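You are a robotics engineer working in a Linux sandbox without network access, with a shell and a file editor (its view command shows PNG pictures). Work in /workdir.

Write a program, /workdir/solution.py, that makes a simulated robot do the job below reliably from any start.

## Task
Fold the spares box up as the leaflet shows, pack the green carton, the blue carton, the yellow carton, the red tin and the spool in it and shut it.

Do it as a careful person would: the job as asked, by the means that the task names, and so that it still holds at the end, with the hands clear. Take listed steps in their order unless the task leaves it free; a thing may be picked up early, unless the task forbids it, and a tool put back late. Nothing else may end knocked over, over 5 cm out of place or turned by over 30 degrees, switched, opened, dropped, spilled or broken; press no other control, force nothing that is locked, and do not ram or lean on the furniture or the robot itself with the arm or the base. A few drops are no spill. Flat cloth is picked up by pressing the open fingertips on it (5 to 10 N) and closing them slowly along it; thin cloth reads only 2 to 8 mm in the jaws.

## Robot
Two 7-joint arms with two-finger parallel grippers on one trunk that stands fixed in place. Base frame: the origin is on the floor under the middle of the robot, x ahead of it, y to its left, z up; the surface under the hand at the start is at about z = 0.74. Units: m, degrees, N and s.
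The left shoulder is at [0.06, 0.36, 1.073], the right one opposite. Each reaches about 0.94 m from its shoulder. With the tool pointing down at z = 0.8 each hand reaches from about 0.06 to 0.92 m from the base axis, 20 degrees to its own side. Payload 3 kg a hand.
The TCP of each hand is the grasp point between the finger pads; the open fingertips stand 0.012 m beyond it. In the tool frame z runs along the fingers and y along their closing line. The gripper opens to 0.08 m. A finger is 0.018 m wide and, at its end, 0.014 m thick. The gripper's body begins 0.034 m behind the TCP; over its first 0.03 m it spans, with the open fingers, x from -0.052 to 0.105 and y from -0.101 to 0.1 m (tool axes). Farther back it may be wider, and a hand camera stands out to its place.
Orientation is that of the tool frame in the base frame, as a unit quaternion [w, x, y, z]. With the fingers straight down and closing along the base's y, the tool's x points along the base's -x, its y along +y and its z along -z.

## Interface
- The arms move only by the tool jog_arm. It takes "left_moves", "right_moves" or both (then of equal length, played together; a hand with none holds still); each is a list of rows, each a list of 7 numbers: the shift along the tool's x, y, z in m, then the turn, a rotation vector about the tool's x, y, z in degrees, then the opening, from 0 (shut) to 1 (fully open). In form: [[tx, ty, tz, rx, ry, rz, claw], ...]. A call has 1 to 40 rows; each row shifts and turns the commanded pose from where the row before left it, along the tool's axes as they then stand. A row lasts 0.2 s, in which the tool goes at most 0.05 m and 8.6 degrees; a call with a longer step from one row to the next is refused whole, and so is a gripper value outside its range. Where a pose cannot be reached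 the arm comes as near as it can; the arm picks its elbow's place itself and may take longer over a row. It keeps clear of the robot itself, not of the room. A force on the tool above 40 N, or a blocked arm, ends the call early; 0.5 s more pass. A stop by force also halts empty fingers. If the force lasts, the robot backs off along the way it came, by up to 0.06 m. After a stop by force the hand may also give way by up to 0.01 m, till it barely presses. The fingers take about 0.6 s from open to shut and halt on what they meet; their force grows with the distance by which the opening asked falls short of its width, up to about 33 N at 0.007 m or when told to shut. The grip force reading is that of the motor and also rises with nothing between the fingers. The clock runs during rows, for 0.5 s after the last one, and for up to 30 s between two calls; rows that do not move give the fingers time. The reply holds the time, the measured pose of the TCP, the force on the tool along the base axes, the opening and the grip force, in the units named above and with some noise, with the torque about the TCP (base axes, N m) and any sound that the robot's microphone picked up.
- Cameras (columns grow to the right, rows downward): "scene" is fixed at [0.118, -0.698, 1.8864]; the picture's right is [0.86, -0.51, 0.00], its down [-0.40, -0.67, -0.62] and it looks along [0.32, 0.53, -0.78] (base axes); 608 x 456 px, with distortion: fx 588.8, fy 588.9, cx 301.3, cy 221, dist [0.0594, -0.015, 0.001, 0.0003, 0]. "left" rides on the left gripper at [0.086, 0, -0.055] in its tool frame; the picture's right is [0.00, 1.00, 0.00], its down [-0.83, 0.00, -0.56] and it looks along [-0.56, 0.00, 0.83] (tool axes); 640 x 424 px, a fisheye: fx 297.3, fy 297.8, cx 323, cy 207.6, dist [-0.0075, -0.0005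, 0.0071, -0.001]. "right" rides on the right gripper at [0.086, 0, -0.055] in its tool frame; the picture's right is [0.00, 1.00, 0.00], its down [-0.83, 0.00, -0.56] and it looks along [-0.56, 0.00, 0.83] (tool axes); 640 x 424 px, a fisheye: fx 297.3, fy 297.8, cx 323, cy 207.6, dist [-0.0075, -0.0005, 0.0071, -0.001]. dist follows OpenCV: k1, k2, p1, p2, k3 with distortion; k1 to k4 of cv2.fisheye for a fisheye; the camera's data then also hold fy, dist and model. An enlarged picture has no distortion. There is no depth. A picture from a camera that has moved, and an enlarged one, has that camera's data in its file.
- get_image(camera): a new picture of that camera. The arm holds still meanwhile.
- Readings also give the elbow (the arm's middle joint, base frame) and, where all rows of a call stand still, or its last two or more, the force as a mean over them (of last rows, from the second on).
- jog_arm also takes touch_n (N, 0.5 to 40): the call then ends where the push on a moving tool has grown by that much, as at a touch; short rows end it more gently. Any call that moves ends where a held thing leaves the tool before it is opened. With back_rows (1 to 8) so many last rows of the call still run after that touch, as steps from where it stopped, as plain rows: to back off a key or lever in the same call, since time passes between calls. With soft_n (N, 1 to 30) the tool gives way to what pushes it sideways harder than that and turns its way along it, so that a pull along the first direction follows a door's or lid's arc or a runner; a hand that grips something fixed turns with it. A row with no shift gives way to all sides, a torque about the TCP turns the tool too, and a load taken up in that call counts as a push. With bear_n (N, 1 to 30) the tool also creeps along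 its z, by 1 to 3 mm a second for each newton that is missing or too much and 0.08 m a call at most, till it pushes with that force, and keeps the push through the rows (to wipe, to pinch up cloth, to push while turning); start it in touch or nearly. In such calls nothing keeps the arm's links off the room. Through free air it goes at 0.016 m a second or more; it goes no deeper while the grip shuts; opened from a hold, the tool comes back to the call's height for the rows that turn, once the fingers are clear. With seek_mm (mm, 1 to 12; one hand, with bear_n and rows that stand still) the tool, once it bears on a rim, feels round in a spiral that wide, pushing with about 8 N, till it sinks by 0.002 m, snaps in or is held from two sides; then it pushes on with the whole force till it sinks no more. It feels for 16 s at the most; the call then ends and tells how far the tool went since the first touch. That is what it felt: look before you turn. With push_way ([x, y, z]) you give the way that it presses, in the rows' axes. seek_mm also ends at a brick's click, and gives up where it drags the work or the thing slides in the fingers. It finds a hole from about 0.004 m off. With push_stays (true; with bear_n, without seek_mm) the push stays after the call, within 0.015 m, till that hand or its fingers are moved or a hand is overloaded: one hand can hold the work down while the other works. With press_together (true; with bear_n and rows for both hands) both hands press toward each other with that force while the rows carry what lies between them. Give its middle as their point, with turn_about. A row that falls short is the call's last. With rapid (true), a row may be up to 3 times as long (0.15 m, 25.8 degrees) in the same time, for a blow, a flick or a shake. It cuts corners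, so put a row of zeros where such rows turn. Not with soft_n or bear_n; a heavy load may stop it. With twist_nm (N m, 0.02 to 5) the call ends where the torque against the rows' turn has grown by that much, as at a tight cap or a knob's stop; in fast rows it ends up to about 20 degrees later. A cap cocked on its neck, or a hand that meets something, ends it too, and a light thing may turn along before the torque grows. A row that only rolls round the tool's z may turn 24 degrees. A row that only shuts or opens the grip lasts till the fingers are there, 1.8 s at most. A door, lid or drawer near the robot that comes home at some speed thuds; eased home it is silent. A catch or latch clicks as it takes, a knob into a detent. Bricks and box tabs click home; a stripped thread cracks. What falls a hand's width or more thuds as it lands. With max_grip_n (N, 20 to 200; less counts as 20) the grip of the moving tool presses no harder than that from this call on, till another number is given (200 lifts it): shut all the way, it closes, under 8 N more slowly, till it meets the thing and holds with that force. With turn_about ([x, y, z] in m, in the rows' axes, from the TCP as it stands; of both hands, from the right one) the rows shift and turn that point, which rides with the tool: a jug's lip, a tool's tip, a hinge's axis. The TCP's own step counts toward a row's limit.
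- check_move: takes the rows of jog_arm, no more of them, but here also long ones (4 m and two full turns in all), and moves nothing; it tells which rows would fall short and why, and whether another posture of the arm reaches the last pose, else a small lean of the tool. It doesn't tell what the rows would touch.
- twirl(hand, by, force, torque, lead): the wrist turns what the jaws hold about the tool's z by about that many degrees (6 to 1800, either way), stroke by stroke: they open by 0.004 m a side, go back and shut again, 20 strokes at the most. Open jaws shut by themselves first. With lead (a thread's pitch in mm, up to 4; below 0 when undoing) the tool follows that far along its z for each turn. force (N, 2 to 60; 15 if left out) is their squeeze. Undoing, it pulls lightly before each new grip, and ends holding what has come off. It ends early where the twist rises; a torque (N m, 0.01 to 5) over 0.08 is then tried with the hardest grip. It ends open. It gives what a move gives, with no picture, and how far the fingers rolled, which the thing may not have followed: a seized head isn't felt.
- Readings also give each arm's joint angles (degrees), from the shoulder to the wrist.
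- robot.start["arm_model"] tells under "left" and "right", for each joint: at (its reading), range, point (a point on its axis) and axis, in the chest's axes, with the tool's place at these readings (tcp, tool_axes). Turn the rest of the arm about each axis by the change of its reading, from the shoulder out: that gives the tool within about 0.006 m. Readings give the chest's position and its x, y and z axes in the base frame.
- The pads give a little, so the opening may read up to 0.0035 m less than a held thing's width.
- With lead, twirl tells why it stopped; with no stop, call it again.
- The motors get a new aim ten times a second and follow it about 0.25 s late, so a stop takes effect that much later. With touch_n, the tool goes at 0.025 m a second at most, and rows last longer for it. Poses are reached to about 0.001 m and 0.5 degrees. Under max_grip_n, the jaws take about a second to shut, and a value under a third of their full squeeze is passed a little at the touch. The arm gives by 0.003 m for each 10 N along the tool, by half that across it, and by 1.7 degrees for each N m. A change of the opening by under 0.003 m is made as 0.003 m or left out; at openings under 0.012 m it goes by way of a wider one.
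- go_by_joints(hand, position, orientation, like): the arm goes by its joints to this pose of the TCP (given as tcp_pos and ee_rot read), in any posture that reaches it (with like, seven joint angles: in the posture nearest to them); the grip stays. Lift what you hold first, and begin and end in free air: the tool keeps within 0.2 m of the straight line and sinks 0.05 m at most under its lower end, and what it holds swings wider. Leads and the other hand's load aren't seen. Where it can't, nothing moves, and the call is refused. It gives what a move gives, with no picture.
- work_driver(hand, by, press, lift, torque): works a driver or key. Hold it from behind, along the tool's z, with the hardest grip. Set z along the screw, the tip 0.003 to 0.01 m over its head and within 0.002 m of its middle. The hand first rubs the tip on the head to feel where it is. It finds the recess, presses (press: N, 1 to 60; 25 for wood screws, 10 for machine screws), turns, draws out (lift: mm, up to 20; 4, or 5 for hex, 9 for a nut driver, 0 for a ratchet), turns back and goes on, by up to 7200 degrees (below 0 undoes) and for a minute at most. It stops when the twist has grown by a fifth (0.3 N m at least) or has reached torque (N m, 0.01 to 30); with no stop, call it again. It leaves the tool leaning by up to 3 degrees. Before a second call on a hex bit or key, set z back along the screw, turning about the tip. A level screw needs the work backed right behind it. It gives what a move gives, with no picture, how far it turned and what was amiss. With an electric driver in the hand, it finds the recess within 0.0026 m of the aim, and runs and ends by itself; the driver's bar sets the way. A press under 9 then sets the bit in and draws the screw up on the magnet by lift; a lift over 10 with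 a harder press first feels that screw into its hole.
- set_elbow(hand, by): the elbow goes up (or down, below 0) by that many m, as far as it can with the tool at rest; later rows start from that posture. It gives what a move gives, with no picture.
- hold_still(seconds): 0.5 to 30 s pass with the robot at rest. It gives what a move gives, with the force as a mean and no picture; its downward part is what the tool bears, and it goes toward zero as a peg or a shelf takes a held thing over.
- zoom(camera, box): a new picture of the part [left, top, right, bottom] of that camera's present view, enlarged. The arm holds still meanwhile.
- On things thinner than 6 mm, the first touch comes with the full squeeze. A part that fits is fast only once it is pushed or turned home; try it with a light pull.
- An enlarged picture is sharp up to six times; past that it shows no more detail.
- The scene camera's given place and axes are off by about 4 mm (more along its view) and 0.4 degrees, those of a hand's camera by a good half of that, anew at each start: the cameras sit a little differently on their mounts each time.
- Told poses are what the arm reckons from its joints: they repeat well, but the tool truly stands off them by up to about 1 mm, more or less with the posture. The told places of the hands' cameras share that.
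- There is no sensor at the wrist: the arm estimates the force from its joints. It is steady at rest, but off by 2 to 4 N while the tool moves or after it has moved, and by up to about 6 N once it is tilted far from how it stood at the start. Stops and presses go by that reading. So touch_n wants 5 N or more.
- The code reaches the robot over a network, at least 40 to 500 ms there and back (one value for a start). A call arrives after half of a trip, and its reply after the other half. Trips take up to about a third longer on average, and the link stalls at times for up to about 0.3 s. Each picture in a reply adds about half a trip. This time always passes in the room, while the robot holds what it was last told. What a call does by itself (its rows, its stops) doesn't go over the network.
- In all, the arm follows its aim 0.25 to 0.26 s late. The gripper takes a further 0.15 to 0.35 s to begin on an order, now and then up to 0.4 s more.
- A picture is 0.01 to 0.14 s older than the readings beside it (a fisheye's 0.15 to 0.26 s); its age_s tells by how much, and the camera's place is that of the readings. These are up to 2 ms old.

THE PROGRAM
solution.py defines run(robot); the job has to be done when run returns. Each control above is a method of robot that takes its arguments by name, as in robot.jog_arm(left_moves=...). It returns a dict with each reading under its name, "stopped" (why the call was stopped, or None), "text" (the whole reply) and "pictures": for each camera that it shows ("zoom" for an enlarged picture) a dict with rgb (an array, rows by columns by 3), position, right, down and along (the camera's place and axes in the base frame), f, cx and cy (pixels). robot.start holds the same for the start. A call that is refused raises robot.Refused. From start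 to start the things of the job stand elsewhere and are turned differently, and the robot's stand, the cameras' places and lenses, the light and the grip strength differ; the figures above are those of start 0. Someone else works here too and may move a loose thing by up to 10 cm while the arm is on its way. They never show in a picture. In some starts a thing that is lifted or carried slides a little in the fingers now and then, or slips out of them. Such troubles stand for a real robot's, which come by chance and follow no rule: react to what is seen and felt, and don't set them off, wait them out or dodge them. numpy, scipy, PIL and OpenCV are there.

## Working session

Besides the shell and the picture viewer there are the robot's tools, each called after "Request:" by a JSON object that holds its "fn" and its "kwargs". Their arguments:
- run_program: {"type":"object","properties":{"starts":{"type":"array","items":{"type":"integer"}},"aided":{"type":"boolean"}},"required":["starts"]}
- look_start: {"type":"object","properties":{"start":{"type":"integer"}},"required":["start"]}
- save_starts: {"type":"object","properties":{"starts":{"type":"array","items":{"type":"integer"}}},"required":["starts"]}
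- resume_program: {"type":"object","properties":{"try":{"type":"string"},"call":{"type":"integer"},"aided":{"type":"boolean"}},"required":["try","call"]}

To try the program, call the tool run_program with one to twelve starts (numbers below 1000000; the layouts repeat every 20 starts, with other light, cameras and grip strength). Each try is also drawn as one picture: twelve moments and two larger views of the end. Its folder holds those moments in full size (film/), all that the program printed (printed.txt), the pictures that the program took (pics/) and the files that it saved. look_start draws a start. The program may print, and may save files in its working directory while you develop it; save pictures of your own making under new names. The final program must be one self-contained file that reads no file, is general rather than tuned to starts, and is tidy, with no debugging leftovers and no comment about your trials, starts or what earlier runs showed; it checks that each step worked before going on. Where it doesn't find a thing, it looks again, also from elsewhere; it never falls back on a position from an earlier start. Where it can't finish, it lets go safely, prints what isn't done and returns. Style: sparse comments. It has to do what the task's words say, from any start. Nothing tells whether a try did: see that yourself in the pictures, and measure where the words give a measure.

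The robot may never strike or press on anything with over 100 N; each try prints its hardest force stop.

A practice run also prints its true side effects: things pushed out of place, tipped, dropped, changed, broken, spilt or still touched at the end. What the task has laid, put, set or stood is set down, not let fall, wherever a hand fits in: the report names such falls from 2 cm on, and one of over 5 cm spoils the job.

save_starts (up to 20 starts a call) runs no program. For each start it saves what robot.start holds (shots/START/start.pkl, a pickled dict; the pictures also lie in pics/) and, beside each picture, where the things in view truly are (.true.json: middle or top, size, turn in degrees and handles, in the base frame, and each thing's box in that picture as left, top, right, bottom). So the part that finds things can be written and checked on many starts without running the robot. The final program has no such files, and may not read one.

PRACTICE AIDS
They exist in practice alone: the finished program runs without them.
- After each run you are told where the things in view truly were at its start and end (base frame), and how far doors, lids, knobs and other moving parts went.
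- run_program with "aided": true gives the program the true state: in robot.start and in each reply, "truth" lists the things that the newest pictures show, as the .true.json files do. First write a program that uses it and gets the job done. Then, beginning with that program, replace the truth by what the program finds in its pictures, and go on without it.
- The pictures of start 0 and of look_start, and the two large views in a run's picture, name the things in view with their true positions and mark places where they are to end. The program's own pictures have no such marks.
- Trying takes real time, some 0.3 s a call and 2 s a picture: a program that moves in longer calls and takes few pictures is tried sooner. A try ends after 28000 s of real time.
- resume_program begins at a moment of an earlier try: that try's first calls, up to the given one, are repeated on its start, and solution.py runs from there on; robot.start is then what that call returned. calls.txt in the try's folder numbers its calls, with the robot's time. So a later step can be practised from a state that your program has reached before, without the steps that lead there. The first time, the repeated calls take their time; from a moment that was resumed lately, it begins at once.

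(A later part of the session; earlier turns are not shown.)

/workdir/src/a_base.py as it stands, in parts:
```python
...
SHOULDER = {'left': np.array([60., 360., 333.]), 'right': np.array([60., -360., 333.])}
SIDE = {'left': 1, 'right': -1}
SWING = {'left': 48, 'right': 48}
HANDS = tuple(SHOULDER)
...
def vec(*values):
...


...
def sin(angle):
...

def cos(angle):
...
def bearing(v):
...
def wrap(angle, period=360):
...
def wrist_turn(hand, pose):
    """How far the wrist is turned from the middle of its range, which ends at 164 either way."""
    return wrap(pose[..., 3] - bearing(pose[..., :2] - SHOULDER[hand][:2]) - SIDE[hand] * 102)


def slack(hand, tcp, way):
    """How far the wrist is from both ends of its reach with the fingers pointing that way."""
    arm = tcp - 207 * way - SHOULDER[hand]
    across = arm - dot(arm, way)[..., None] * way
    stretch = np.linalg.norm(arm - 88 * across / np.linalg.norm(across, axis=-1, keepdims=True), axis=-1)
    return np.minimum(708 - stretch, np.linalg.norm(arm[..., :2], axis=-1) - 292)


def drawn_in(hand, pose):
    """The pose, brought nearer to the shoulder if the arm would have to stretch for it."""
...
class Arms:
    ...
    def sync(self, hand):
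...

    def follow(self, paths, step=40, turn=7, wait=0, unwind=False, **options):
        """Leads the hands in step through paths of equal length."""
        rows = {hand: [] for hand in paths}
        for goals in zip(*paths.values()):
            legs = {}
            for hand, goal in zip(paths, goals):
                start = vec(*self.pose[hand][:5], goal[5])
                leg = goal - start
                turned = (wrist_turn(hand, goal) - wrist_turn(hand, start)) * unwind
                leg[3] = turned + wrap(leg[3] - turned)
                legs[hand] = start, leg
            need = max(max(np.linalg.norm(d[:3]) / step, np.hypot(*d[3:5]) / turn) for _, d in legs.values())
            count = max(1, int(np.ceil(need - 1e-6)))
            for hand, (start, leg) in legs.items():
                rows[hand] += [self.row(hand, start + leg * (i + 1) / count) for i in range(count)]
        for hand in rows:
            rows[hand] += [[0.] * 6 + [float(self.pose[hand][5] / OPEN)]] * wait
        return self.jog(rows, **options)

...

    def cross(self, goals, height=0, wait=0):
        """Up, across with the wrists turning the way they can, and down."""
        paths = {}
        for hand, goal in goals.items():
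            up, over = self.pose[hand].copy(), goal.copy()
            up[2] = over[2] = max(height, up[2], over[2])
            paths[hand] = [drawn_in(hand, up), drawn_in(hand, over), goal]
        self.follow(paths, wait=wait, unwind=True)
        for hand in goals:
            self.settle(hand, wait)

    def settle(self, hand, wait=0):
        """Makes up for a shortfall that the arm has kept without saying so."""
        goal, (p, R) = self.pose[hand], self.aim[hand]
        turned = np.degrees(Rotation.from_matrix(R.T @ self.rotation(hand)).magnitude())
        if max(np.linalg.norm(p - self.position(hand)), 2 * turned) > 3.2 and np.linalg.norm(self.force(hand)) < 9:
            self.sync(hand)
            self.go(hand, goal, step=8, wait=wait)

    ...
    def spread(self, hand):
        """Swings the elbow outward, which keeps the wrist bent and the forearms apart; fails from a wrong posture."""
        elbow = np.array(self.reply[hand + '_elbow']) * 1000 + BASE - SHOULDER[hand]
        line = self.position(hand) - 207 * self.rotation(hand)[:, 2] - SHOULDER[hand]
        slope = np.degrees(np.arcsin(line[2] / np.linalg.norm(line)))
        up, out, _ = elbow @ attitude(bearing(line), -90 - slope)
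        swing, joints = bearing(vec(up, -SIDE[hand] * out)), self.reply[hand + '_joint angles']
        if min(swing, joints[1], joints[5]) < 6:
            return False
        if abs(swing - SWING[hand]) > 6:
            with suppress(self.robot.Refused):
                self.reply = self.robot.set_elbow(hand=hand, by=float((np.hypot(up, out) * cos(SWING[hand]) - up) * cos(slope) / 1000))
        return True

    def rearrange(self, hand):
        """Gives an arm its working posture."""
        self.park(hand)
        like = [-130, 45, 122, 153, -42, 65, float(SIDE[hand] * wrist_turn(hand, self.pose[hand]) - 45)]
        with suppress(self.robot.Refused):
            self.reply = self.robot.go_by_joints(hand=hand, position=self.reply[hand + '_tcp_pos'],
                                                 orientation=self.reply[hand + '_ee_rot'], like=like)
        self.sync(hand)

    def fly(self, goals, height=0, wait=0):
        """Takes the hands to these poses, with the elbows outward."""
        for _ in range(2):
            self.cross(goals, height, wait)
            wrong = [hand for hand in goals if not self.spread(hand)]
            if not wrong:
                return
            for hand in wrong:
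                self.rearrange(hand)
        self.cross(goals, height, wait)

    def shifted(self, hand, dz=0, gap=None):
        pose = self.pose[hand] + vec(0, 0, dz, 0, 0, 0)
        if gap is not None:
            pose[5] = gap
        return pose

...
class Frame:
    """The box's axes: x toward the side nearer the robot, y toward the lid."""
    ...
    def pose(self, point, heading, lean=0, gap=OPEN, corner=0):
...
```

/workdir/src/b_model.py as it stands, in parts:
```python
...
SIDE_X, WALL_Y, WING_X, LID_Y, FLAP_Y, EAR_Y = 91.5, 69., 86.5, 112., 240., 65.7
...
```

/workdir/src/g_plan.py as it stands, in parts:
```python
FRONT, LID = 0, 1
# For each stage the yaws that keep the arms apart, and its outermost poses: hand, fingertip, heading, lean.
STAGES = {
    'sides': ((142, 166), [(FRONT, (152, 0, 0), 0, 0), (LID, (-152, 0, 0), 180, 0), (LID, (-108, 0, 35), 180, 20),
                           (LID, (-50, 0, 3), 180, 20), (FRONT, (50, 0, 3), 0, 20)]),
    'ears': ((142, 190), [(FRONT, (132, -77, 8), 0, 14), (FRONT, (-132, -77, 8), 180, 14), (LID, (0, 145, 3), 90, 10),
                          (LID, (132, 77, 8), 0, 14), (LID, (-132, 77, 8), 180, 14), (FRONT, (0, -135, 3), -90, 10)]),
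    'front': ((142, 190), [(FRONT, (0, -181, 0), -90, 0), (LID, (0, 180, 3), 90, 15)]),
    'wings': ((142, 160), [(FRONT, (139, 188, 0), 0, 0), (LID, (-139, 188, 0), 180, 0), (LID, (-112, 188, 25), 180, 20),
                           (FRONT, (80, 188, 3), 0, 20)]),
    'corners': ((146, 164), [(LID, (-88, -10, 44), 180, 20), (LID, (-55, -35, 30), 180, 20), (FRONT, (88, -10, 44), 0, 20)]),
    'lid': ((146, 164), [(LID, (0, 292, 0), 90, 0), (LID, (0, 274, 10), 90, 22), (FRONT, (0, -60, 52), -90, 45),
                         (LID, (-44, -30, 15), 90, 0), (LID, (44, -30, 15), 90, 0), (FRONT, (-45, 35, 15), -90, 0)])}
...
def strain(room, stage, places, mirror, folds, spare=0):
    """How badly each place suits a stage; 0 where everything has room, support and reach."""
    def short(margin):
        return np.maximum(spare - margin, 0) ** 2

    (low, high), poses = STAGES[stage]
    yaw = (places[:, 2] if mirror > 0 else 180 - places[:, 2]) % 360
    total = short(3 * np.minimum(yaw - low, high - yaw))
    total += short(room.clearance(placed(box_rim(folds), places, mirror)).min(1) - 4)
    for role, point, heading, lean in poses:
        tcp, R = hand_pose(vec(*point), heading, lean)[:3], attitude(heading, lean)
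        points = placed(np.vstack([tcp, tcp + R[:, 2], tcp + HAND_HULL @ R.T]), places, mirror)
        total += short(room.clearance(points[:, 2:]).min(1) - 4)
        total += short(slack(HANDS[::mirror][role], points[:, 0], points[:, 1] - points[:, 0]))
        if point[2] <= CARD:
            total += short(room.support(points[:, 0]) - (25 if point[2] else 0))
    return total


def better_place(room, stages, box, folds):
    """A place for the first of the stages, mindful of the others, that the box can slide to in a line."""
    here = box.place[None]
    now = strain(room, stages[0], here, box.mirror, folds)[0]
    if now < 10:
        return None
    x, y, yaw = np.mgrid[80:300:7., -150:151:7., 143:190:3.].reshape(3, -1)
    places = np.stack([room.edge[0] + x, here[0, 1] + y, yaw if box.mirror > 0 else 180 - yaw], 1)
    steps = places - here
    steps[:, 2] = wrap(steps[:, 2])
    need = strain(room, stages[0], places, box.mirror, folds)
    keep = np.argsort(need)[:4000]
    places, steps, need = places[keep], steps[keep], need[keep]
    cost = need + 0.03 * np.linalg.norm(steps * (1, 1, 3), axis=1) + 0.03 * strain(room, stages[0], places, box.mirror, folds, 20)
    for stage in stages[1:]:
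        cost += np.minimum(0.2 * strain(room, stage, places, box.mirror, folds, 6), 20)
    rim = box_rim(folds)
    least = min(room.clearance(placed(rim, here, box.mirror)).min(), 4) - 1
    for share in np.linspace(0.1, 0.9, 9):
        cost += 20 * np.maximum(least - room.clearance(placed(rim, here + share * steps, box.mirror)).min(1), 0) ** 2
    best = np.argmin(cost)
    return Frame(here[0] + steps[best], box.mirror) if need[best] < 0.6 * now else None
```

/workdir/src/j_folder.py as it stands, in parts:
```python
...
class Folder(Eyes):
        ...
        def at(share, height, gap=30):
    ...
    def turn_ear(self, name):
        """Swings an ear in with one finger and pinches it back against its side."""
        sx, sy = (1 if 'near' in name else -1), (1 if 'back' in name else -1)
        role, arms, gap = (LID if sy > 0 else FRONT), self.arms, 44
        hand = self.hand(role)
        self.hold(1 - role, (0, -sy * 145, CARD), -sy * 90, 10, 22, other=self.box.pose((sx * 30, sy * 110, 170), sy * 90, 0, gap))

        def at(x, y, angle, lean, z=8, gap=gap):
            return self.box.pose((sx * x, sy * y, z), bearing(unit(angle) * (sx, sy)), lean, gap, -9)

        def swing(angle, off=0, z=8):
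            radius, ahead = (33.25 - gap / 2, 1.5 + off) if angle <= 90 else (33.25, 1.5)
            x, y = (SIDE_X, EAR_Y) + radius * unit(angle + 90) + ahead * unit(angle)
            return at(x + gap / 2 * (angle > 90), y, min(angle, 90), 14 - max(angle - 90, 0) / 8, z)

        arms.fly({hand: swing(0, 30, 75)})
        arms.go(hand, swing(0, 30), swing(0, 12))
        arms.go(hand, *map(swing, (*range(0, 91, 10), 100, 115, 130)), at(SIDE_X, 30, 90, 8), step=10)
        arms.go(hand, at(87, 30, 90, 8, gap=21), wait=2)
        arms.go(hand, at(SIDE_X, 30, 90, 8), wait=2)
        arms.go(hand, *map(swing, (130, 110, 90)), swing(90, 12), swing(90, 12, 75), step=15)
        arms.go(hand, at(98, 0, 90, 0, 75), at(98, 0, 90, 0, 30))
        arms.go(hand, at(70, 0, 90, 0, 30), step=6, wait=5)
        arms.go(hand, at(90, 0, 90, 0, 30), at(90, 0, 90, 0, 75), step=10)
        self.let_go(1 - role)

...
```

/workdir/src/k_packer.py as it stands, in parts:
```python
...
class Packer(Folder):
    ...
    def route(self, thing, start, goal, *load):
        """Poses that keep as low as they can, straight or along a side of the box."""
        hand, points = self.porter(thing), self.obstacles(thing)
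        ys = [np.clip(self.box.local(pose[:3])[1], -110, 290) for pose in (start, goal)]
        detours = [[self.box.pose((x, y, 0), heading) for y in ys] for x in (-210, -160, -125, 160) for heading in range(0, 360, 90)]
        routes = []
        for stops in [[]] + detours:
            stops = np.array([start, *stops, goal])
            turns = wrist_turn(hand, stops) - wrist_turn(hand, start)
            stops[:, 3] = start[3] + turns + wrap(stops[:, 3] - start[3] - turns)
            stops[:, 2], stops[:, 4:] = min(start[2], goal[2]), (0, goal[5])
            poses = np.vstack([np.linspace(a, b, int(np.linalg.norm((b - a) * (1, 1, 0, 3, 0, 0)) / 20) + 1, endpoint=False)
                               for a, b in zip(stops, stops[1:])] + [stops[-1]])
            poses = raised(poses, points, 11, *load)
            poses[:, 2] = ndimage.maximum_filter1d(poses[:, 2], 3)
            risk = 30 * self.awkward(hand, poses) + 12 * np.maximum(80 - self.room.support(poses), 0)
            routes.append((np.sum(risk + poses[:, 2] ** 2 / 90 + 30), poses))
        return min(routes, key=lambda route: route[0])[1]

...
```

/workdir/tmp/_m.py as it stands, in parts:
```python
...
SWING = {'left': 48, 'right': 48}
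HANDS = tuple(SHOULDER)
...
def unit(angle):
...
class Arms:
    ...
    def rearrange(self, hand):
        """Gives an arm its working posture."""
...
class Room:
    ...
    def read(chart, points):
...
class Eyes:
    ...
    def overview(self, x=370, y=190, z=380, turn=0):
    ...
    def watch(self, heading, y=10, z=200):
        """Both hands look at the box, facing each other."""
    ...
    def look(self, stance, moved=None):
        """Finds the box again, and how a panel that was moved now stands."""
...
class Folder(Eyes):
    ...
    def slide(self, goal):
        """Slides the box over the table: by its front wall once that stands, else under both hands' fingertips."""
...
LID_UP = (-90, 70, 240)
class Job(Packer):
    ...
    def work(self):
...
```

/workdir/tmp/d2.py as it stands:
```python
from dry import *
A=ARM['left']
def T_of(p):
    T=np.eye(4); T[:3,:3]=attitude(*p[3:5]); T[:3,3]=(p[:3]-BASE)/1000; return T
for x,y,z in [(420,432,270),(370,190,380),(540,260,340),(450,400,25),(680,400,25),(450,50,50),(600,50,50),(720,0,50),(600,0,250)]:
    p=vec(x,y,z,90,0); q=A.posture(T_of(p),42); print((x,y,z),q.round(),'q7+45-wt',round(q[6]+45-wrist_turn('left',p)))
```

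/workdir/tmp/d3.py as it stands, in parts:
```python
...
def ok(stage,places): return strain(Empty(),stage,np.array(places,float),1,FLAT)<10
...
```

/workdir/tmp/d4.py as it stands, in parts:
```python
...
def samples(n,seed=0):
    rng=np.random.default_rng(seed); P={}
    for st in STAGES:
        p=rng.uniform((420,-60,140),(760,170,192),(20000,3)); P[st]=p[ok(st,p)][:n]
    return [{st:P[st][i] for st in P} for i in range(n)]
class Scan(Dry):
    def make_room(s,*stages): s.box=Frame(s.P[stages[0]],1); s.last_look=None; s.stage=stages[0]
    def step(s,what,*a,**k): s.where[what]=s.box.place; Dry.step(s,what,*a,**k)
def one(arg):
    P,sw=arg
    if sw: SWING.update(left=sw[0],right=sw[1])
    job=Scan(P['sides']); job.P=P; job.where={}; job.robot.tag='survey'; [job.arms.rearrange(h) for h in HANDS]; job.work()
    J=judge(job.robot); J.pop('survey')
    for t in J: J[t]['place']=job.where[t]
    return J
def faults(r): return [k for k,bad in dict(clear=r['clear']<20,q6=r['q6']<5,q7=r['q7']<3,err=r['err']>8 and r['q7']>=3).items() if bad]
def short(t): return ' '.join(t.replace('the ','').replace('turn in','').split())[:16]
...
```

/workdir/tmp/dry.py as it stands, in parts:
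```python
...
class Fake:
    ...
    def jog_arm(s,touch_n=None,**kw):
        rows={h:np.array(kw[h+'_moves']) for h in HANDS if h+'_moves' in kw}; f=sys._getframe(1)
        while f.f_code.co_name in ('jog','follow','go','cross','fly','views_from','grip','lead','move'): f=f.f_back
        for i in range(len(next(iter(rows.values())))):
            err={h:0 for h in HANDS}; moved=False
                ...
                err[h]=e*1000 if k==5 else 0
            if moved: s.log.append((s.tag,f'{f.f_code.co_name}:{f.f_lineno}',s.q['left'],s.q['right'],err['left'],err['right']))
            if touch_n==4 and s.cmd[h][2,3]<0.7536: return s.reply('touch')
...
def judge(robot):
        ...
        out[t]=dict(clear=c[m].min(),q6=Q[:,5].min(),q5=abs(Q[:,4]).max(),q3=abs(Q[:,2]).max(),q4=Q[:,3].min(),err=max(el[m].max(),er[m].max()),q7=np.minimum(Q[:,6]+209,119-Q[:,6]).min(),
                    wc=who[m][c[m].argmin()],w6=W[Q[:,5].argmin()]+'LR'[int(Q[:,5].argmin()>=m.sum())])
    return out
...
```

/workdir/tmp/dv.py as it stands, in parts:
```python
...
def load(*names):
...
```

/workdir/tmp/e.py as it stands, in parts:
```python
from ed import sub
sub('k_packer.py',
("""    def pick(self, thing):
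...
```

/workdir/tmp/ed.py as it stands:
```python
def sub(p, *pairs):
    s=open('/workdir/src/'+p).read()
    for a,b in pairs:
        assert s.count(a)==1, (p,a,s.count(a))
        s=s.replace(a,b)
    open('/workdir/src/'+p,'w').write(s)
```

View /workdir/tmp/sheet.png

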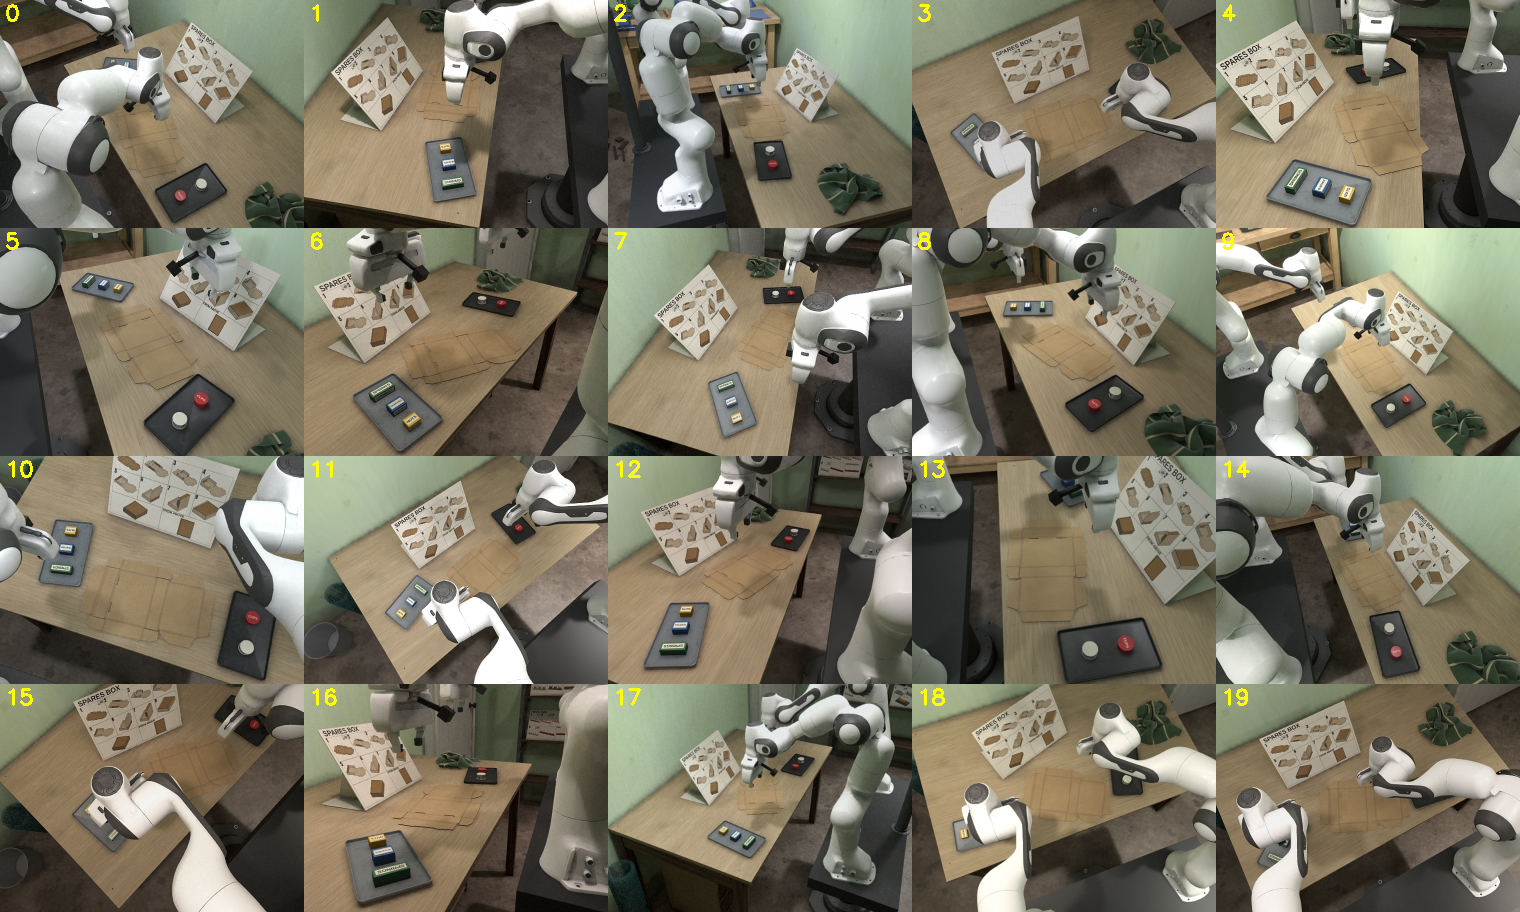

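```bash
cd /workdir/tmp; export OPENBLAS_NUM_THREADS=1; python3 - <<'E'
s=open('dry.py').read()
s=s.replace("f'{f.f_code.co_name}:{f.f_lineno}'","f'{f.f_code.co_name}:{f.f_lineno-f.f_code.co_firstlineno}'")
s=s.replace("wc=who[m][c[m].argmin()],","wc=who[m][c[m].argmin()],w7=W[np.minimum(Q[:,6]+209,119-Q[:,6]).argmin()],we=W[np.r_[el[m],er[m]].argmax()]+'LR'[int(er[m].max()>el[m].max())],")
open('dry.py','w').write(s)
E
cat > d5.py <<'E'
from d4 import *
if __name__=='__main__':
    S=samples(int(sys.argv[3]) if len(sys.argv)>3 else 40,1); sw=tuple(map(float,sys.argv[1:3]))
    with mp.Pool(2) as pool: R=pool.map(one,[(P,sw) for P in S])
    for t in R[0]:
        rs=[J[t] for J in R]; lo=lambda k: '%d/%d'%tuple(np.percentile([r[k] for r in rs],(0,25)))
        print(f'{short(t):16} clear {lo("clear")} q6 {lo("q6")} q7 {lo("q7")} q5 {max(r["q5"] for r in rs):.0f}',end='  ')
        groups=collections.defaultdict(list)
        for r in rs:
            for f in faults(r): groups[f+' '+r[dict(clear='wc',q6='w6',q7='w7',err='we')[f]]].append(r['place'])
        print('; '.join(f'{k} x{len(v)} '+' '.join('%d,%d,%d'%tuple(p) for p in v[:2]) for k,v in groups.items()))
E
time python3 d5.py 65 65
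```

```text
raise near side  clear 40/44 q6 -8/41 q7 14/29 q5 122  q6 turn_up:21L x6 574,-29,160 586,-11,146; err turn_up:21L x3 586,-11,146 571,25,164
raise far side   clear 29/44 q6 0/46 q7 17/30 q5 120  q6 hold:10L x1 574,-29,160
near front ear   clear 25/52 q6 5/37 q7 0/19 q5 119  err turn_ear:15L x1 497,25,143; q7 turn_ear:16 x1 495,34,187; q7 turn_ear:15 x1 483,-19,189
far front ear    clear -34/67 q6 33/41 q7 0/49 q5 105  clear let_go:2 x2 497,25,143 499,8,144; q7 park:1 x2 497,25,143 499,8,144
near back ear    clear 27/48 q6 28/37 q7 0/0 q5 123  q7 turn_ear:15 x28 497,25,143 439,23,161; q7 turn_ear:16 x4 588,42,162 519,0,173
far back ear     clear 67/67 q6 29/30 q7 66/86 q5 93  
raise front wall clear 20/20 q6 44/50 q7 70/93 q5 94  err release:4R x1 737,125,161; err hold:10R x1 755,120,179
roll front wall  clear 4/92 q6 40/41 q7 0/55 q5 164  clear pinch_front:14 x1 739,24,165; q7 pinch_front:14 x1 739,24,165; err pinch_front:14L x2 737,125,161 755,120,179
seat front wall  clear 70/70 q6 48/54 q7 30/59 q5 89  
raise far wing   clear 32/55 q6 47/51 q7 15/29 q5 123  
crease far wing  clear 41/50 q6 45/50 q7 12/24 q5 125  
raise near wing  clear 44/58 q6 44/48 q7 10/23 q5 123  
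crease near wing clear 12/32 q6 45/50 q7 10/23 q5 120  clear flatten:8 x1 748,-34,151
fold flap        clear 27/27 q6 29/34 q7 42/55 q5 123  
raise back wall  clear 40/57 q6 38/43 q7 68/98 q5 124  
shut lid         clear 10/10 q6 18/36 q7 74/97 q5 109  clear tuck_flap:12 x40 557,14,158 449,-13,164
real	0m13.620s
user	0m23.313s
sys	0m0.274s
```

```bash
cd /workdir/tmp; export OPENBLAS_NUM_THREADS=1; python3 - <<'E'
from ed import sub
sub('j_folder.py',("""            radius, ahead = (33.25 - gap / 2, 1.5 + off) if angle <= 90 else (33.25, 1.5)
            x, y = (SIDE_X, EAR_Y) + radius * unit(angle + 90) + ahead * unit(angle)
            return at(x + gap / 2 * (angle > 90), y, min(angle, 90), 14 - max(angle - 90, 0) / 8, z)
""","""            turn = np.clip(angle, 35, 90)
            x, y = (SIDE_X, EAR_Y) + 33.25 * unit(angle + 90) + (1.5 + off) * unit(angle) - gap / 2 * unit(turn + 90)
            return at(x, y, turn, 14 - max(angle - 90, 0) / 8, z)
"""),("swing(0, 30), swing(0, 12))","swing(0, 30), swing(0, 16))"))
sub('g_plan.py',("(FRONT, (132, -77, 8), 0, 14), (FRONT, (-132, -77, 8), 180, 14)","(FRONT, (142, -86, 8), -35, 14), (FRONT, (-142, -86, 8), 215, 14)"),
 ("(LID, (132, 77, 8), 0, 14), (LID, (-132, 77, 8), 180, 14)","(LID, (142, 86, 8), 35, 14), (LID, (-142, 86, 8), 145, 14)"),
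 ("(LID, (0, 180, 3), 90, 15)])","(LID, (0, 180, 3), 90, 15), (LID, (0, 15, 3), 90, 8),\n                           (FRONT, (0, -65, 9), 0, -21)])"))
E
cat > d6.py <<'E'
from d4 import *
p=list(map(float,sys.argv[1:4])); tag=sys.argv[4]; h=sys.argv[5]; SWING.update(left=65,right=65)
job=Scan(p); job.P={st:p for st in STAGES}; job.where={}; job.robot.tag='survey'; [job.arms.rearrange(h) for h in HANDS]; job.work()
L=[l for l in job.robot.log if tag in l[0]]; i=2+(h=='right')
for k,l in enumerate(L):
    if k==len(L)-1 or L[k+1][1]!=l[1] or l[i+2]>5: print(l[1],l[i].round().astype(int).tolist(),round(ARM[h].swing(l[i])),round(l[i+2]))
E
grep -n "SIDE_X.*=\|EAR_Y.*=" ../src/b_model.py | head -3; python3 d6.py 586 -11 146 "near side" left | head -24
```

```text
4:SIDE_X, WALL_Y, WING_X, LID_Y, FLAP_Y, EAR_Y = 91.5, 69., 86.5, 112., 240., 65.7
watch:2 [-77, -12, 113, 132, 16, 45, -9] -11 0
elbow [-77, -12, 113, 132, 16, 45, -9] -11 0
park:1 [-127, 56, 119, 152, -49, 72, -6] 53 0
watch:2 [-88, -8, 124, 132, 10, 44, -4] -7 0
park:1 [-131, 51, 122, 153, -45, 68, -10] 47 0
watch:2 [-88, -8, 124, 132, 10, 44, -4] -7 0
hold:7 [-92, -14, 128, 135, 19, 38, -12] -11 0
elbow [-92, -14, 128, 135, 19, 38, -12] -11 0
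park:1 [-130, 52, 121, 152, -46, 69, -9] 48 0
hold:7 [-91, -15, 128, 135, 19, 38, -12] -12 0
park:1 [-130, 52, 121, 152, -46, 69, -9] 49 0
hold:7 [-91, -15, 128, 135, 19, 38, -12] -12 0
hold:8 [-91, -15, 128, 135, 19, 38, -12] -12 0
hold:10 [-91, -15, 128, 135, 19, 38, -12] -12 0
raise_side:5 [-102, -27, 143, 136, 38, 27, -26] -16 0
feel_table:2 [-108, -34, 150, 133, 46, 23, -31] -17 0
feel_table:3 [-108, -35, 150, 133, 46, 23, -31] -17 0
preload:1 [-109, -36, 150, 131, 45, 24, -30] -18 0
turn_up:6 [-107, -34, 147, 130, 42, 27, -28] -18 0
turn_up:7 [-108, -34, 150, 133, 46, 23, -31] -17 0
preload:1 [-109, -36, 150, 131, 45, 24, -31] -18 0
turn_up:21 [-120, -33, 164, 128, 74, 3, -59] -9 22
turn_up:21 [-120, -38, 164, 122, 77, 5, -61] -10 0
turn_up:22 [-106, -33, 148, 131, 52, 19, -36] -17 0
```

```bash
cd /workdir/tmp; export OPENBLAS_NUM_THREADS=1; python3 - <<'E'
from ed import sub
s=open('/workdir/src/a_base.py').read()
a=s.index("    def cross(self"); b=s.index("    def settle(self")
s=s[:a]+'''    def cross(self, goals, height=0, wait=0):
        """Up, across in short legs with the elbows kept outward, and down."""
        ends = {}
        for hand, goal in goals.items():
            up, over = self.pose[hand].copy(), unwound(hand, self.pose[hand], goal)
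            up[2] = over[2] = max(height, up[2], over[2])
            ends[hand] = drawn_in(hand, up), drawn_in(hand, over)
        count = 1 + int(max(np.linalg.norm((b - a)[:4] * (1, 1, 0, 1.5)) for a, b in ends.values()) / 150)
        for leg in range(count):
            self.follow({hand: [a] * (not leg) + [b + (a - b) * (1, 1, 1, 1, 1, 0) * (1 - (leg + 1) / count)]
                         for hand, (a, b) in ends.items()})
            for hand in goals:
                self.spread(hand)
        self.follow({hand: [goal] for hand, goal in goals.items()}, wait=wait)
        for hand in goals:
            self.settle(hand, wait)

'''+s[b:]
a=s.index("    def fly(self"); b=s.index("    def shifted(self")
s=s[:a]+'''    def fly(self, goals, height=0, wait=0):
        for hand in goals:
            if not self.spread(hand):
                self.rearrange(hand)
        self.cross(goals, height, wait)

'''+s[b:]
open('/workdir/src/a_base.py','w').write(s)
sub('a_base.py',("def slack(hand","""def unwound(hand, start, goal):
    \"\"\"The goal, with its heading counted the way round that the wrist can turn from the start.\"\"\"
    turned = wrist_turn(hand, goal) - wrist_turn(hand, start)
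    return vec(*goal[:3], start[3] + turned + wrap(goal[3] - start[3] - turned), *goal[4:])


def slack(hand"""),("wait=0, unwind=False, ","wait=0, "),
("""                turned = (wrist_turn(hand, goal) - wrist_turn(hand, start)) * unwind
                leg[3] = turned + wrap(leg[3] - turned)
""","                leg[3] = wrap(leg[3])\n"),
("cos(slope) / 1000))\n","cos(slope) / 1000))\n            self.sync(hand)\n"),("SIDE[hand] * 102","SIDE[hand] * 88"),("'left': 48, 'right': 48","'left': 65, 'right': 65"),
("like = [-130, 45, 122, 153, -42, 65, float(SIDE[hand] * wrist_turn(hand, self.pose[hand]) - 45)]","like = [-130, 64, 117, 151, -55, 77, float(SIDE[hand] * wrist_turn(hand, self.pose[hand]) - 50)]"))
sub('k_packer.py',("""            stops = np.array([start, *stops, goal])
            turns = wrist_turn(hand, stops) - wrist_turn(hand, start)
            stops[:, 3] = start[3] + turns + wrap(stops[:, 3] - start[3] - turns)
""","""            stops = np.array([unwound(hand, start, stop) for stop in (start, *stops, goal)])
"""))
s=open('d2.py').read().replace('42','60').replace('(600,432','(420,432').replace('600,4,32','420,432'); open('d2.py','w').write(s.replace('(600,432,270)','(420,432,270)'))
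E
python3 d2.py; python3 dry.py 590 40 155 | head -1; python3 d5.py 65 65; python3 d5.py 55 55
```

```text
(420, 432, 270) [ 57. -62. -63. 151. -54.  77. -59.] q7+45-wt -5
(370, 190, 380) [ 93. -61. -47. 143. -40.  88. -23.] q7+45-wt -9
(540, 260, 340) [102. -55. -71. 125. -51.  84. -40.] q7+45-wt -9
(450, 400, 25) [-92.  63.  68. 147. -92.  56. -40.] q7+45-wt 9
(680, 400, 25) [-60.  72.  64. 103. -76.  62. -54.] q7+45-wt -7
(450, 50, 50) [-36.  65.  70. 130. -82.  60.  -3.] q7+45-wt 2
(600, 50, 50) [-27.  70.  66. 104. -74.  63. -21.] q7+45-wt -8
(720, 0, 50) [ -6.  78.  61.  67. -66.  70. -37.] q7+45-wt -23
(600, 0, 250) [-25.  58.  81.  97. -59.  79. -24.] q7+45-wt -15
0.5344665050506592 1537 2 54
raise near side  clear 44/44 q6 46/49 q7 12/29 q5 122  
raise far side   clear 44/44 q6 43/48 q7 20/31 q5 121  
near front ear   clear 25/54 q6 37/40 q7 26/53 q5 121  
far front ear    clear 55/67 q6 36/43 q7 66/77 q5 104  
near back ear    clear 27/51 q6 37/42 q7 0/9 q5 117  q7 turn_ear:16 x5 497,25,143 454,151,146
far back ear     clear 67/67 q6 35/35 q7 78/98 q5 96  
raise front wall clear 20/20 q6 42/53 q7 70/93 q5 94  
roll front wall  clear 92/92 q6 41/43 q7 28/56 q5 114  
seat front wall  clear 70/70 q6 62/65 q7 30/59 q5 90  
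raise far wing   clear 31/51 q6 42/50 q7 16/29 q5 124  
crease far wing  clear 39/50 q6 45/50 q7 12/25 q5 125  
raise near wing  clear 42/58 q6 44/48 q7 10/23 q5 123  
crease near wing clear 10/34 q6 46/51 q7 10/23 q5 120  clear flatten:8 x1 748,-34,151
fold flap        clear 27/27 q6 31/35 q7 41/54 q5 123  
raise back wall  clear 42/57 q6 39/43 q7 68/98 q5 124  
shut lid         clear 10/10 q6 18/36 q7 74/96 q5 109  clear tuck_flap:12 x40 557,14,158 449,-13,164
raise near side  clear 44/44 q6 34/37 q7 10/24 q5 119  
raise far side   clear 44/44 q6 32/39 q7 16/29 q5 118  
near front ear   clear 25/54 q6 24/27 q7 24/52 q5 119  
far front ear    clear 48/67 q6 24/34 q7 64/75 q5 100  
near back ear    clear 18/41 q6 25/33 q7 0/7 q5 115  q7 turn_ear:16 x6 497,25,143 469,106,152; clear watch:2 x1 555,163,146
far back ear     clear 67/67 q6 20/22 q7 79/100 q5 89  
raise front wall clear 20/20 q6 33/43 q7 70/94 q5 89  
roll front wall  clear 92/92 q6 27/33 q7 29/57 q5 112  
seat front wall  clear 70/70 q6 53/55 q7 31/61 q5 86  
raise far wing   clear 31/51 q6 38/43 q7 14/27 q5 122  
crease far wing  clear 35/50 q6 36/42 q7 8/23 q5 125  
raise near wing  clear 38/58 q6 34/39 q7 7/20 q5 121  
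crease near wing clear 6/28 q6 35/40 q7 6/22 q5 117  clear flatten:8 x4 748,-34,151 547,-48,159
fold flap        clear 27/27 q6 21/24 q7 45/57 q5 122  
raise back wall  clear 36/57 q6 28/32 q7 63/97 q5 123  
shut lid         clear 10/10 q6 14/31 q7 71/95 q5 106  clear tuck_flap:12 x40 557,14,158 449,-13,164
```

```bash
cd /workdir/tmp; export OPENBLAS_NUM_THREADS=1; python3 - <<'E'
from ed import sub
sub('j_folder.py',("np.clip(angle, 35, 90)","np.clip(angle, 42, 90)"))
sub('g_plan.py',("(FRONT, (142, -86, 8), -35, 14), (FRONT, (-142, -86, 8), 215, 14)","(FRONT, (144, -88, 8), -42, 14), (FRONT, (-144, -88, 8), 222, 14)"),
 ("(LID, (142, 86, 8), 35, 14), (LID, (-142, 86, 8), 145, 14)","(LID, (144, 88, 8), 42, 14), (LID, (-144, 88, 8), 138, 14)"),("'ears': ((142, 190)","'ears': ((145, 190)"))
E
sed -i "s/^def faults(r): .*/def faults(r): return [k for k,bad in dict(clear=r['clear']<25 and r['wc'] not in ('tuck_flap:12','turn_up:21'),q6=r['q6']<15,q7=r['q7']<8,err=r['err']>5 and r['q7']>=3).items() if bad]/" d4.py; python3 d5.py 68 68 120; python3 d3.py | grep -v "^corners"; sed -n 1,30p ../src/b_model.py
```

```text
raise near side  clear 44/44 q6 46/51 q7 9/32 q5 127  
raise far side   clear 44/44 q6 45/51 q7 14/34 q5 125  
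near front ear   clear 25/55 q6 36/44 q7 33/56 q5 120  
far front ear    clear 48/67 q6 40/46 q7 67/87 q5 109  
near back ear    clear 21/61 q6 38/44 q7 1/18 q5 121  q7 turn_ear:16 x11 454,151,146 473,68,146; clear watch:2 x1 593,167,145
far back ear     clear 67/67 q6 39/40 q7 76/98 q5 101  
raise front wall clear 20/20 q6 47/54 q7 69/97 q5 101  
roll front wall  clear 92/92 q6 44/47 q7 28/51 q5 118  
seat front wall  clear 70/70 q6 65/68 q7 29/52 q5 93  
raise far wing   clear 31/55 q6 44/52 q7 14/30 q5 124  
crease far wing  clear 38/50 q6 46/53 q7 10/27 q5 127  
raise near wing  clear 42/58 q6 47/51 q7 8/25 q5 124  
crease near wing clear 10/34 q6 48/53 q7 7/25 q5 119  clear flatten:8 x11 748,-34,151 663,90,158; q7 flatten:7 x1 423,29,159
fold flap        clear 27/27 q6 32/37 q7 36/56 q5 129  
raise back wall  clear 43/57 q6 42/46 q7 60/95 q5 130  
shut lid         clear 10/10 q6 20/39 q7 67/94 q5 114  
sides    142 380-695 380-680 380-665 380-650 420-625 445-600 465-570
sides    154 380-665 380-650 380-635 380-615 415-590 450-560 470-525
sides    166 380-640 380-625 380-605 380-585 395-555 440-520 470-485
ears     145 435-475 410-510 385-540 410-560 425-580 430-600 425-610
ears     168 495-545 445-570 425-590 460-610 485-620 500-615 505-585
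ears     190 490-625 465-615 425-600 450-580 500-555 525-525    -   
front    142 490-595 470-630 440-660 390-680 380-700 380-715 380-675
front    166 405-635 395-665 380-685 380-705 380-725 380-705 380-665
front    190 380-680 380-705 380-730 380-745 380-720 380-685 380-645
wings    142 380-795 380-795 380-795 380-795 380-795 420-780 495-760
wings    151 380-775 380-775 380-770 380-760 380-750 380-735 435-715
wings    160 380-735 380-735 380-730 380-720 380-705 380-690 380-670
lid      146 550-640 550-680 545-705 525-680 500-650 455-610 380-565
lid      155 495-635 500-675 500-705 490-680 465-645 435-605 380-555
lid      164 440-635 450-670 450-705 440-675 425-640 395-600 380-550


CARD = 3.
SIDE_X, WALL_Y, WING_X, LID_Y, FLAP_Y, EAR_Y = 91.5, 69., 86.5, 112., 240., 65.7


def blank_panels():
    """name: (parent, a point of the hinge, the way out from the hinge, outline when flat)"""
    def both(*half):
        return list(half) + [(-x, y) for x, y in half[::-1]]

    panels = {
        'floor': (None, None, None, both((SIDE_X, -WALL_Y), (SIDE_X, WALL_Y))),
        'front': ('floor', (0, -WALL_Y), (0, -1), both((92, -112), (92, -WALL_Y))),
        'top': ('front', (0, -112), (0, -1), both((88, -119), (88, -112))),
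        'inner': ('top', (0, -119), (0, -1),
                  both((33, -159.3), (35, -162.2), (65, -162.2), (67, -159.3), (85.2, -159.3), (88, -119))),
        'back': ('floor', (0, WALL_Y), (0, 1), both((91, WALL_Y), (91, LID_Y))),
        'lid': ('back', (0, LID_Y), (0, 1), both((WING_X, LID_Y), (WING_X, FLAP_Y))),
        'flap': ('lid', (0, FLAP_Y), (0, 1), both((81.5, FLAP_Y), (70, 274)))}
    for name, s in (('near', 1), ('far', -1)):
        for part, parent, hinge, way, outline in (
                ('side', 'floor', (SIDE_X, 0), (1, 0), [(SIDE_X, -EAR_Y), (133.3, -EAR_Y), (133.3, EAR_Y), (SIDE_X, EAR_Y)]),
                ('front ear', name + ' side', (0, -EAR_Y), (0, -1),
                 [(93.5, -121.3), (121.5, -121.3), (131.5, -102), (131.5, -EAR_Y), (93.5, -EAR_Y)]),
                ('back ear', name + ' side', (0, EAR_Y), (0, 1),
                 [(93.5, EAR_Y), (131.5, EAR_Y), (131.5, 96), (121.5, 116.5), (93.5, 116.5)]),
                ('wing', 'lid', (WING_X, 0), (1, 0),
                 [(WING_X, 119), (102, 126), (114, 140), (120.8, 157), (120.8, 219.5), (WING_X, 232.5)])):
            flip = vec(s, 1)
```

```bash
cd /workdir/tmp; export OPENBLAS_NUM_THREADS=1; python3 - <<'E'
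from ed import sub
sub('g_plan.py',("""        total += short(slack(HANDS[::mirror][role], points[:, 0], points[:, 1] - points[:, 0]))
""","""        hand, headings = HANDS[::mirror][role], (mirror * (yaw + heading))[:, None]
        total += short(slack(hand, points[:, 0], points[:, 1] - points[:, 0]))
        total += short(3 * (142 - abs(wrist_turn(hand, np.hstack([points[:, 0], headings])))))
"""))
sub('a_base.py',("'left': 65, 'right': 65","'left': 67, 'right': 67"))
E
cat > d7.py <<'E'
from d4 import *
for st in STAGES: STAGES[st]=((100,230),STAGES[st][1])
def samples(n,seed=0):
    rng=np.random.default_rng(seed); P={}
    for st in STAGES:
        p=rng.uniform((420,-60,125),(760,170,205),(20000,3)); P[st]=p[ok(st,p)][:n]
    return [{st:P[st][i] for st in P} for i in range(n)]
if __name__=='__main__':
    S=samples(400)
    with mp.Pool(2) as pool: R=pool.map(one,[(P,None) for P in S])
    pickle.dump(R,open('d7.pkl','wb'))
    B=np.arange(80,175,6); print(' '*16,*[f'{b:3}' for b in B[:-1]])
    for t in R[0]:
        rs=[J[t] for J in R]; p=np.array([r['place'] for r in rs]); rel=p[:,2]-bearing(p[:,:2]-(60,-360)); c=np.array([r['clear'] for r in rs])
        print(f'{short(t):16}',*[f'{c[m].min():3.0f}' if (m:=(rel>=a)&(rel<b)).any() else '  .' for a,b in zip(B,B[1:])],'q6 %d q7 %d err %d'%(min(r['q6'] for r in rs),min(r['q7'] for r in rs),sum(r['err']>5 for r in rs)))
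E
time python3 d7.py
```

```text
                  80  86  92  98 104 110 116 122 128 134 140 146 152 158 164
raise near side   45  45  45  45  45  45  45  45  45  45  45  34   .   .   . q6 43 q7 0 err 0
raise far side    45  45  45  45  45  45  45  45  45  45  45  34   .   .   . q6 39 q7 8 err 0
near front ear     .   .   .  -0  -9   8  27  28  21  43  39  31  46  67  67 q6 35 q7 14 err 0
far front ear      .   .   .  47  55  60  67  67  67  67  67  67  67  67  67 q6 38 q7 67 err 0
near back ear      .   .   .  21  31  36  56  65  67  67  67  67  67  67  67 q6 38 q7 0 err 0
far back ear       .   .   .  67  67  67  38  54  67  67  67  67  67  67  67 q6 38 q7 83 err 2
raise front wall  13  21  21  21  21  21  21  21  21  21  21  21  21  21  21 q6 43 q7 55 err 0
roll front wall   70  79  86  93  85  93  93  93  93  93  93  93  93  93  93 q6 43 q7 16 err 0
seat front wall   65  71  71  71  71  71  71  71  71  71  71  71  71  71  71 q6 64 q7 18 err 0
raise far wing    46  56  42  38  17  -4  17  -2 -24 -21 -20 -22   .   .   . q6 41 q7 10 err 0
crease far wing   50  50  50  50  50  50  50  38  32  20  13  10   .   .   . q6 41 q7 5 err 0
raise near wing   58  58  58  58  58  58  52  42  38  31  21  12   .   .   . q6 39 q7 4 err 0
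crease near wing  34  34  34  34  34  30  20  10   6  -1 -12 -20   .   .   . q6 40 q7 3 err 0
fold flap        -17 -11 -19   7 -25  28   4  15  13  28  15  28  25  28  28 q6 30 q7 16 err 0
raise back wall   23  15  25  27  33  44  43  54  58  58  58  58  58  58  58 q6 39 q7 8 err 0
shut lid          10 -14  10   7  10  10  10  10  10  10  10  10  10  10  10 q6 -33 q7 8 err 6
real	1m48.533s
user	3m31.369s
sys	0m0.282s
```

```bash
cd /workdir/tmp; export OPENBLAS_NUM_THREADS=1; cat > d8.py <<'E'
from d4 import *
R=pickle.load(open('d7.pkl','rb'))
for t in R[0]:
    g=collections.defaultdict(list)
    for J in R:
        r=J[t]; p=r['place']; rel=p[2]-bearing(p[:2]-(60,-360))
        if r['clear']<(9 if r['wc']=='tuck_flap:12' else 20): g['c '+r['wc']].append((r['clear'],*p,rel))
        if r['q6']<15: g['q6 '+r['w6']].append((r['q6'],*p,rel))
        if r['q7']<4: g['q7 '+r['w7']].append((r['q7'],*p,rel))
        if r['err']>5: g['err '+r['we']].append((-r['err'],*p,rel))
    for k,v in g.items():
        v=np.array(sorted(v)); print(f'{short(t):16}',k,len(v),'x %d-%d y %d-%d yaw %d-%d rel %d-%d'%tuple(np.array([v.min(0),v.max(0)]).T[1:].ravel()),v[0].round().astype(int).tolist())
E
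python3 d8.py
```

```text
raise near side  q7 turn_up:21 5 x 422-471 y 25-105 yaw 176-181 rel 126-134 [0, 422, 106, 179, 127]
near front ear   c watch:2 12 x 434-605 y -39-155 yaw 142-153 rel 100-113 [-9, 530, -6, 145, 108]
near back ear    q7 turn_ear:16 5 x 423-485 y -58--13 yaw 140-148 rel 103-105 [1, 457, -58, 142, 105]
far back ear     err turn_ear:21R 2 x 587-622 y 148-166 yaw 163-172 rel 121-127 [-91, 622, 148, 163, 121]
raise front wall c turn_up:6 1 x 682-682 y 153-153 yaw 125-125 rel 85-85 [13, 683, 154, 125, 86]
raise far wing   c watch:2 34 x 420-681 y -59-157 yaw 150-182 rel 104-147 [-24, 550, 52, 173, 133]
raise far wing   c elbow 1 x 549-549 y 73-73 yaw 175-175 rel 134-134 [6, 550, 74, 176, 134]
crease far wing  c flatten:8 8 x 588-680 y -59-110 yaw 169-182 rel 140-147 [10, 680, -52, 173, 147]
raise near wing  c turn_up:21 1 x 643-643 y -59--59 yaw 175-175 rel 147-147 [18, 644, -60, 175, 148]
raise near wing  c turn_up:6 1 x 680-680 y -52--52 yaw 173-173 rel 146-146 [12, 680, -52, 173, 147]
crease near wing c flatten:8 74 x 516-746 y -59-161 yaw 152-182 rel 120-147 [-20, 680, -52, 173, 147]
crease near wing q7 flatten:7 1 x 436-436 y 126-126 yaw 167-167 rel 115-115 [3, 437, 127, 167, 115]
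fold flap        c watch:2 22 x 422-658 y -40-155 yaw 125-175 rel 75-142 [-25, 650, -33, 136, 107]
raise back wall  c raise_lid:14 3 x 564-646 y 63-168 yaw 125-127 rel 78-91 [15, 645, 80, 125, 88]
shut lid         q6 hold:10L 73 x 420-689 y -53-168 yaw 171-204 rel 127-172 [-4, 509, 84, 195, 150]
shut lid         q6 tuck_flap:14L 1 x 479-479 y 86-86 yaw 194-194 rel 147-147 [-33, 479, 86, 194, 147]
shut lid         err park:1L 3 x 431-479 y 86-117 yaw 191-198 rel 139-149 [-184, 431, 116, 191, 139]
shut lid         q6 tuck_flap:4L 46 x 421-634 y -58-131 yaw 185-204 rel 144-171 [-6, 474, 100, 198, 150]
shut lid         c tuck_flap:4 3 x 644-676 y 63-79 yaw 125-137 rel 88-102 [-14, 645, 80, 125, 88]
shut lid         err tuck_flap:4L 3 x 644-676 y 63-79 yaw 125-137 rel 88-102 [-245, 645, 80, 125, 88]
shut lid         q6 park:1L 2 x 431-470 y 115-117 yaw 191-198 rel 139-149 [-33, 431, 116, 191, 139]
shut lid         q6 release:4L 4 x 438-515 y 18-130 yaw 184-199 rel 139-152 [-10, 438, 34, 186, 139]
```

```bash
cd /workdir/tmp; export OPENBLAS_NUM_THREADS=1; python3 - <<'E'
from ed import sub
sub('g_plan.py',("# For each stage the yaws that keep the arms apart, and its outermost poses: hand, fingertip, heading, lean.",
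"# For each stage the box's yaws, seen from the lid hand's shoulder, that keep the arms apart,\n# and its outermost poses: hand, fingertip, heading, lean."),
("'sides': ((142, 166)","'sides': ((100, 134)"),("'ears': ((145, 190)","'ears': ((106, 160)"),("'front': ((142, 190)","'front': ((100, 160)"),("'wings': ((142, 160)","'wings': ((100, 118)"),
("'corners': ((146, 164)","'corners': ((106, 124)"),("'lid': ((146, 164)","'lid': ((106, 124)"),
("(FRONT, (0, -135, 3), -90, 10)])","(FRONT, (0, -135, 3), -90, 10),\n                          (LID, (-98, 0, 75), 90, 0), (FRONT, (-98, 0, 75), -90, 0)])"),
("""    total = short(3 * np.minimum(yaw - low, high - yaw))
""","""    aslant = yaw - bearing(places[:, :2] * (1, mirror) - SHOULDER['right'][:2])
    total = short(3 * np.minimum(aslant - low, high - aslant))
"""),("143:190:3.","134:196:3."))
s=open('/workdir/src/a_base.py').read()
a=s.index("        for leg in range(count):"); b=s.index("            for hand in goals:\n                self.spread(hand)")
s=s[:a]+'''        for share in np.linspace(0, 1, count + 1)[1:]:
            apart = 45 * sin(180 * share) * (len(goals) - 1)
            self.follow({hand: [a] * int(share * count < 1.5) + [vec(*(a + share * (b - a))[:5], b[5]) + (0, SIDE[hand] * apart, 0, 0, 0, 0)]
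                         for hand, (a, b) in ends.items()})
'''+s[b:]
open('/workdir/src/a_base.py','w').write(s)
s=open('d4.py').read()
s=s.replace("    def make_room(s,*stages): s.box=Frame(s.P[stages[0]],1); s.last_look=None; s.stage=stages[0]",
"""    def make_room(s,*stages):
        if ok(stages[0],[s.box.place])[0]: return
        t=s.robot.tag='slide '+stages[0]; s.where[t]=s.box.place; s.slide(Frame(s.P[stages[0]],1)); s.look(LID_UP if s.folds['back']>10 else (-90,))""")
s=s.replace("(420,-60,140),(760,170,192)","(420,-60,130),(760,170,200)").replace("job=Scan(P['sides']);","job=Scan(P['front']);").replace("job.work()","job.overview(); job.watch(-90); job.work()")
open('d4.py','w').write(s)
s=open('d8.py').read().replace("R=pickle.load(open('d7.pkl','rb'))","with mp.Pool(2) as pool: R=pool.map(one,[(P,None) for P in samples(int(sys.argv[1]),2)])").replace("for t in R[0]:","for t in dict.fromkeys(t for J in R for t in J):").replace("        r=J[t];","        if t not in J: continue\n        r=J[t];").replace("else 20","else 20 if 'front wall' in t else 24")
open('d8.py','w').write(s)
E
time python3 d8.py 200
```

```text
raise near side  q7 turn_up:21 1 x 437-437 y 65-65 yaw 177-177 rel 129-129 [4, 438, 65, 177, 129]
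slide ears       err slide:21L 1 x 701-701 y -34--34 yaw 134-134 rel 107-107 [-31, 701, -35, 134, 107]
near back ear    q7 turn_ear:16 1 x 446-446 y -18--18 yaw 148-148 rel 106-106 [4, 447, -19, 148, 107]
slide wings      c watch:2 1 x 428-428 y -13--13 yaw 167-167 rel 124-124 [-22, 429, -14, 168, 125]
slide wings      err watch:2L 2 x 428-604 y -13-87 yaw 160-167 rel 121-124 [-319, 429, -14, 168, 125]
raise far wing   c park:1 1 x 750-750 y -52--52 yaw 131-131 rel 107-107 [-20, 750, -53, 132, 108]
raise far wing   err park:1L 1 x 750-750 y -52--52 yaw 131-131 rel 107-107 [-196, 750, -53, 132, 108]
crease near wing q7 flatten:7 1 x 430-430 y 137-137 yaw 165-165 rel 111-111 [4, 431, 138, 165, 112]
slide lid        err slide:18L 1 x 750-750 y -52--52 yaw 131-131 rel 107-107 [-231, 750, -53, 132, 108]
shut lid         err tuck_flap:4L 3 x 657-699 y -32--13 yaw 135-146 rel 107-117 [-190, 658, -33, 136, 107]
slide sides      c slide:23 2 x 590-695 y 97-138 yaw 155-183 rel 114-144 [7, 590, 98, 155, 114]
slide sides      err slide:24L 1 x 590-590 y 97-97 yaw 155-155 rel 114-114 [-233, 590, 98, 155, 114]
slide sides      err slide:23L 3 x 625-695 y 118-150 yaw 171-183 rel 130-144 [-228, 695, 138, 183, 145]
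slide sides      err watch:2R 1 x 656-656 y -32--32 yaw 159-159 rel 130-130 [-5, 657, -32, 159, 130]
real	0m52.469s
user	1m42.144s
sys	0m0.734s
```

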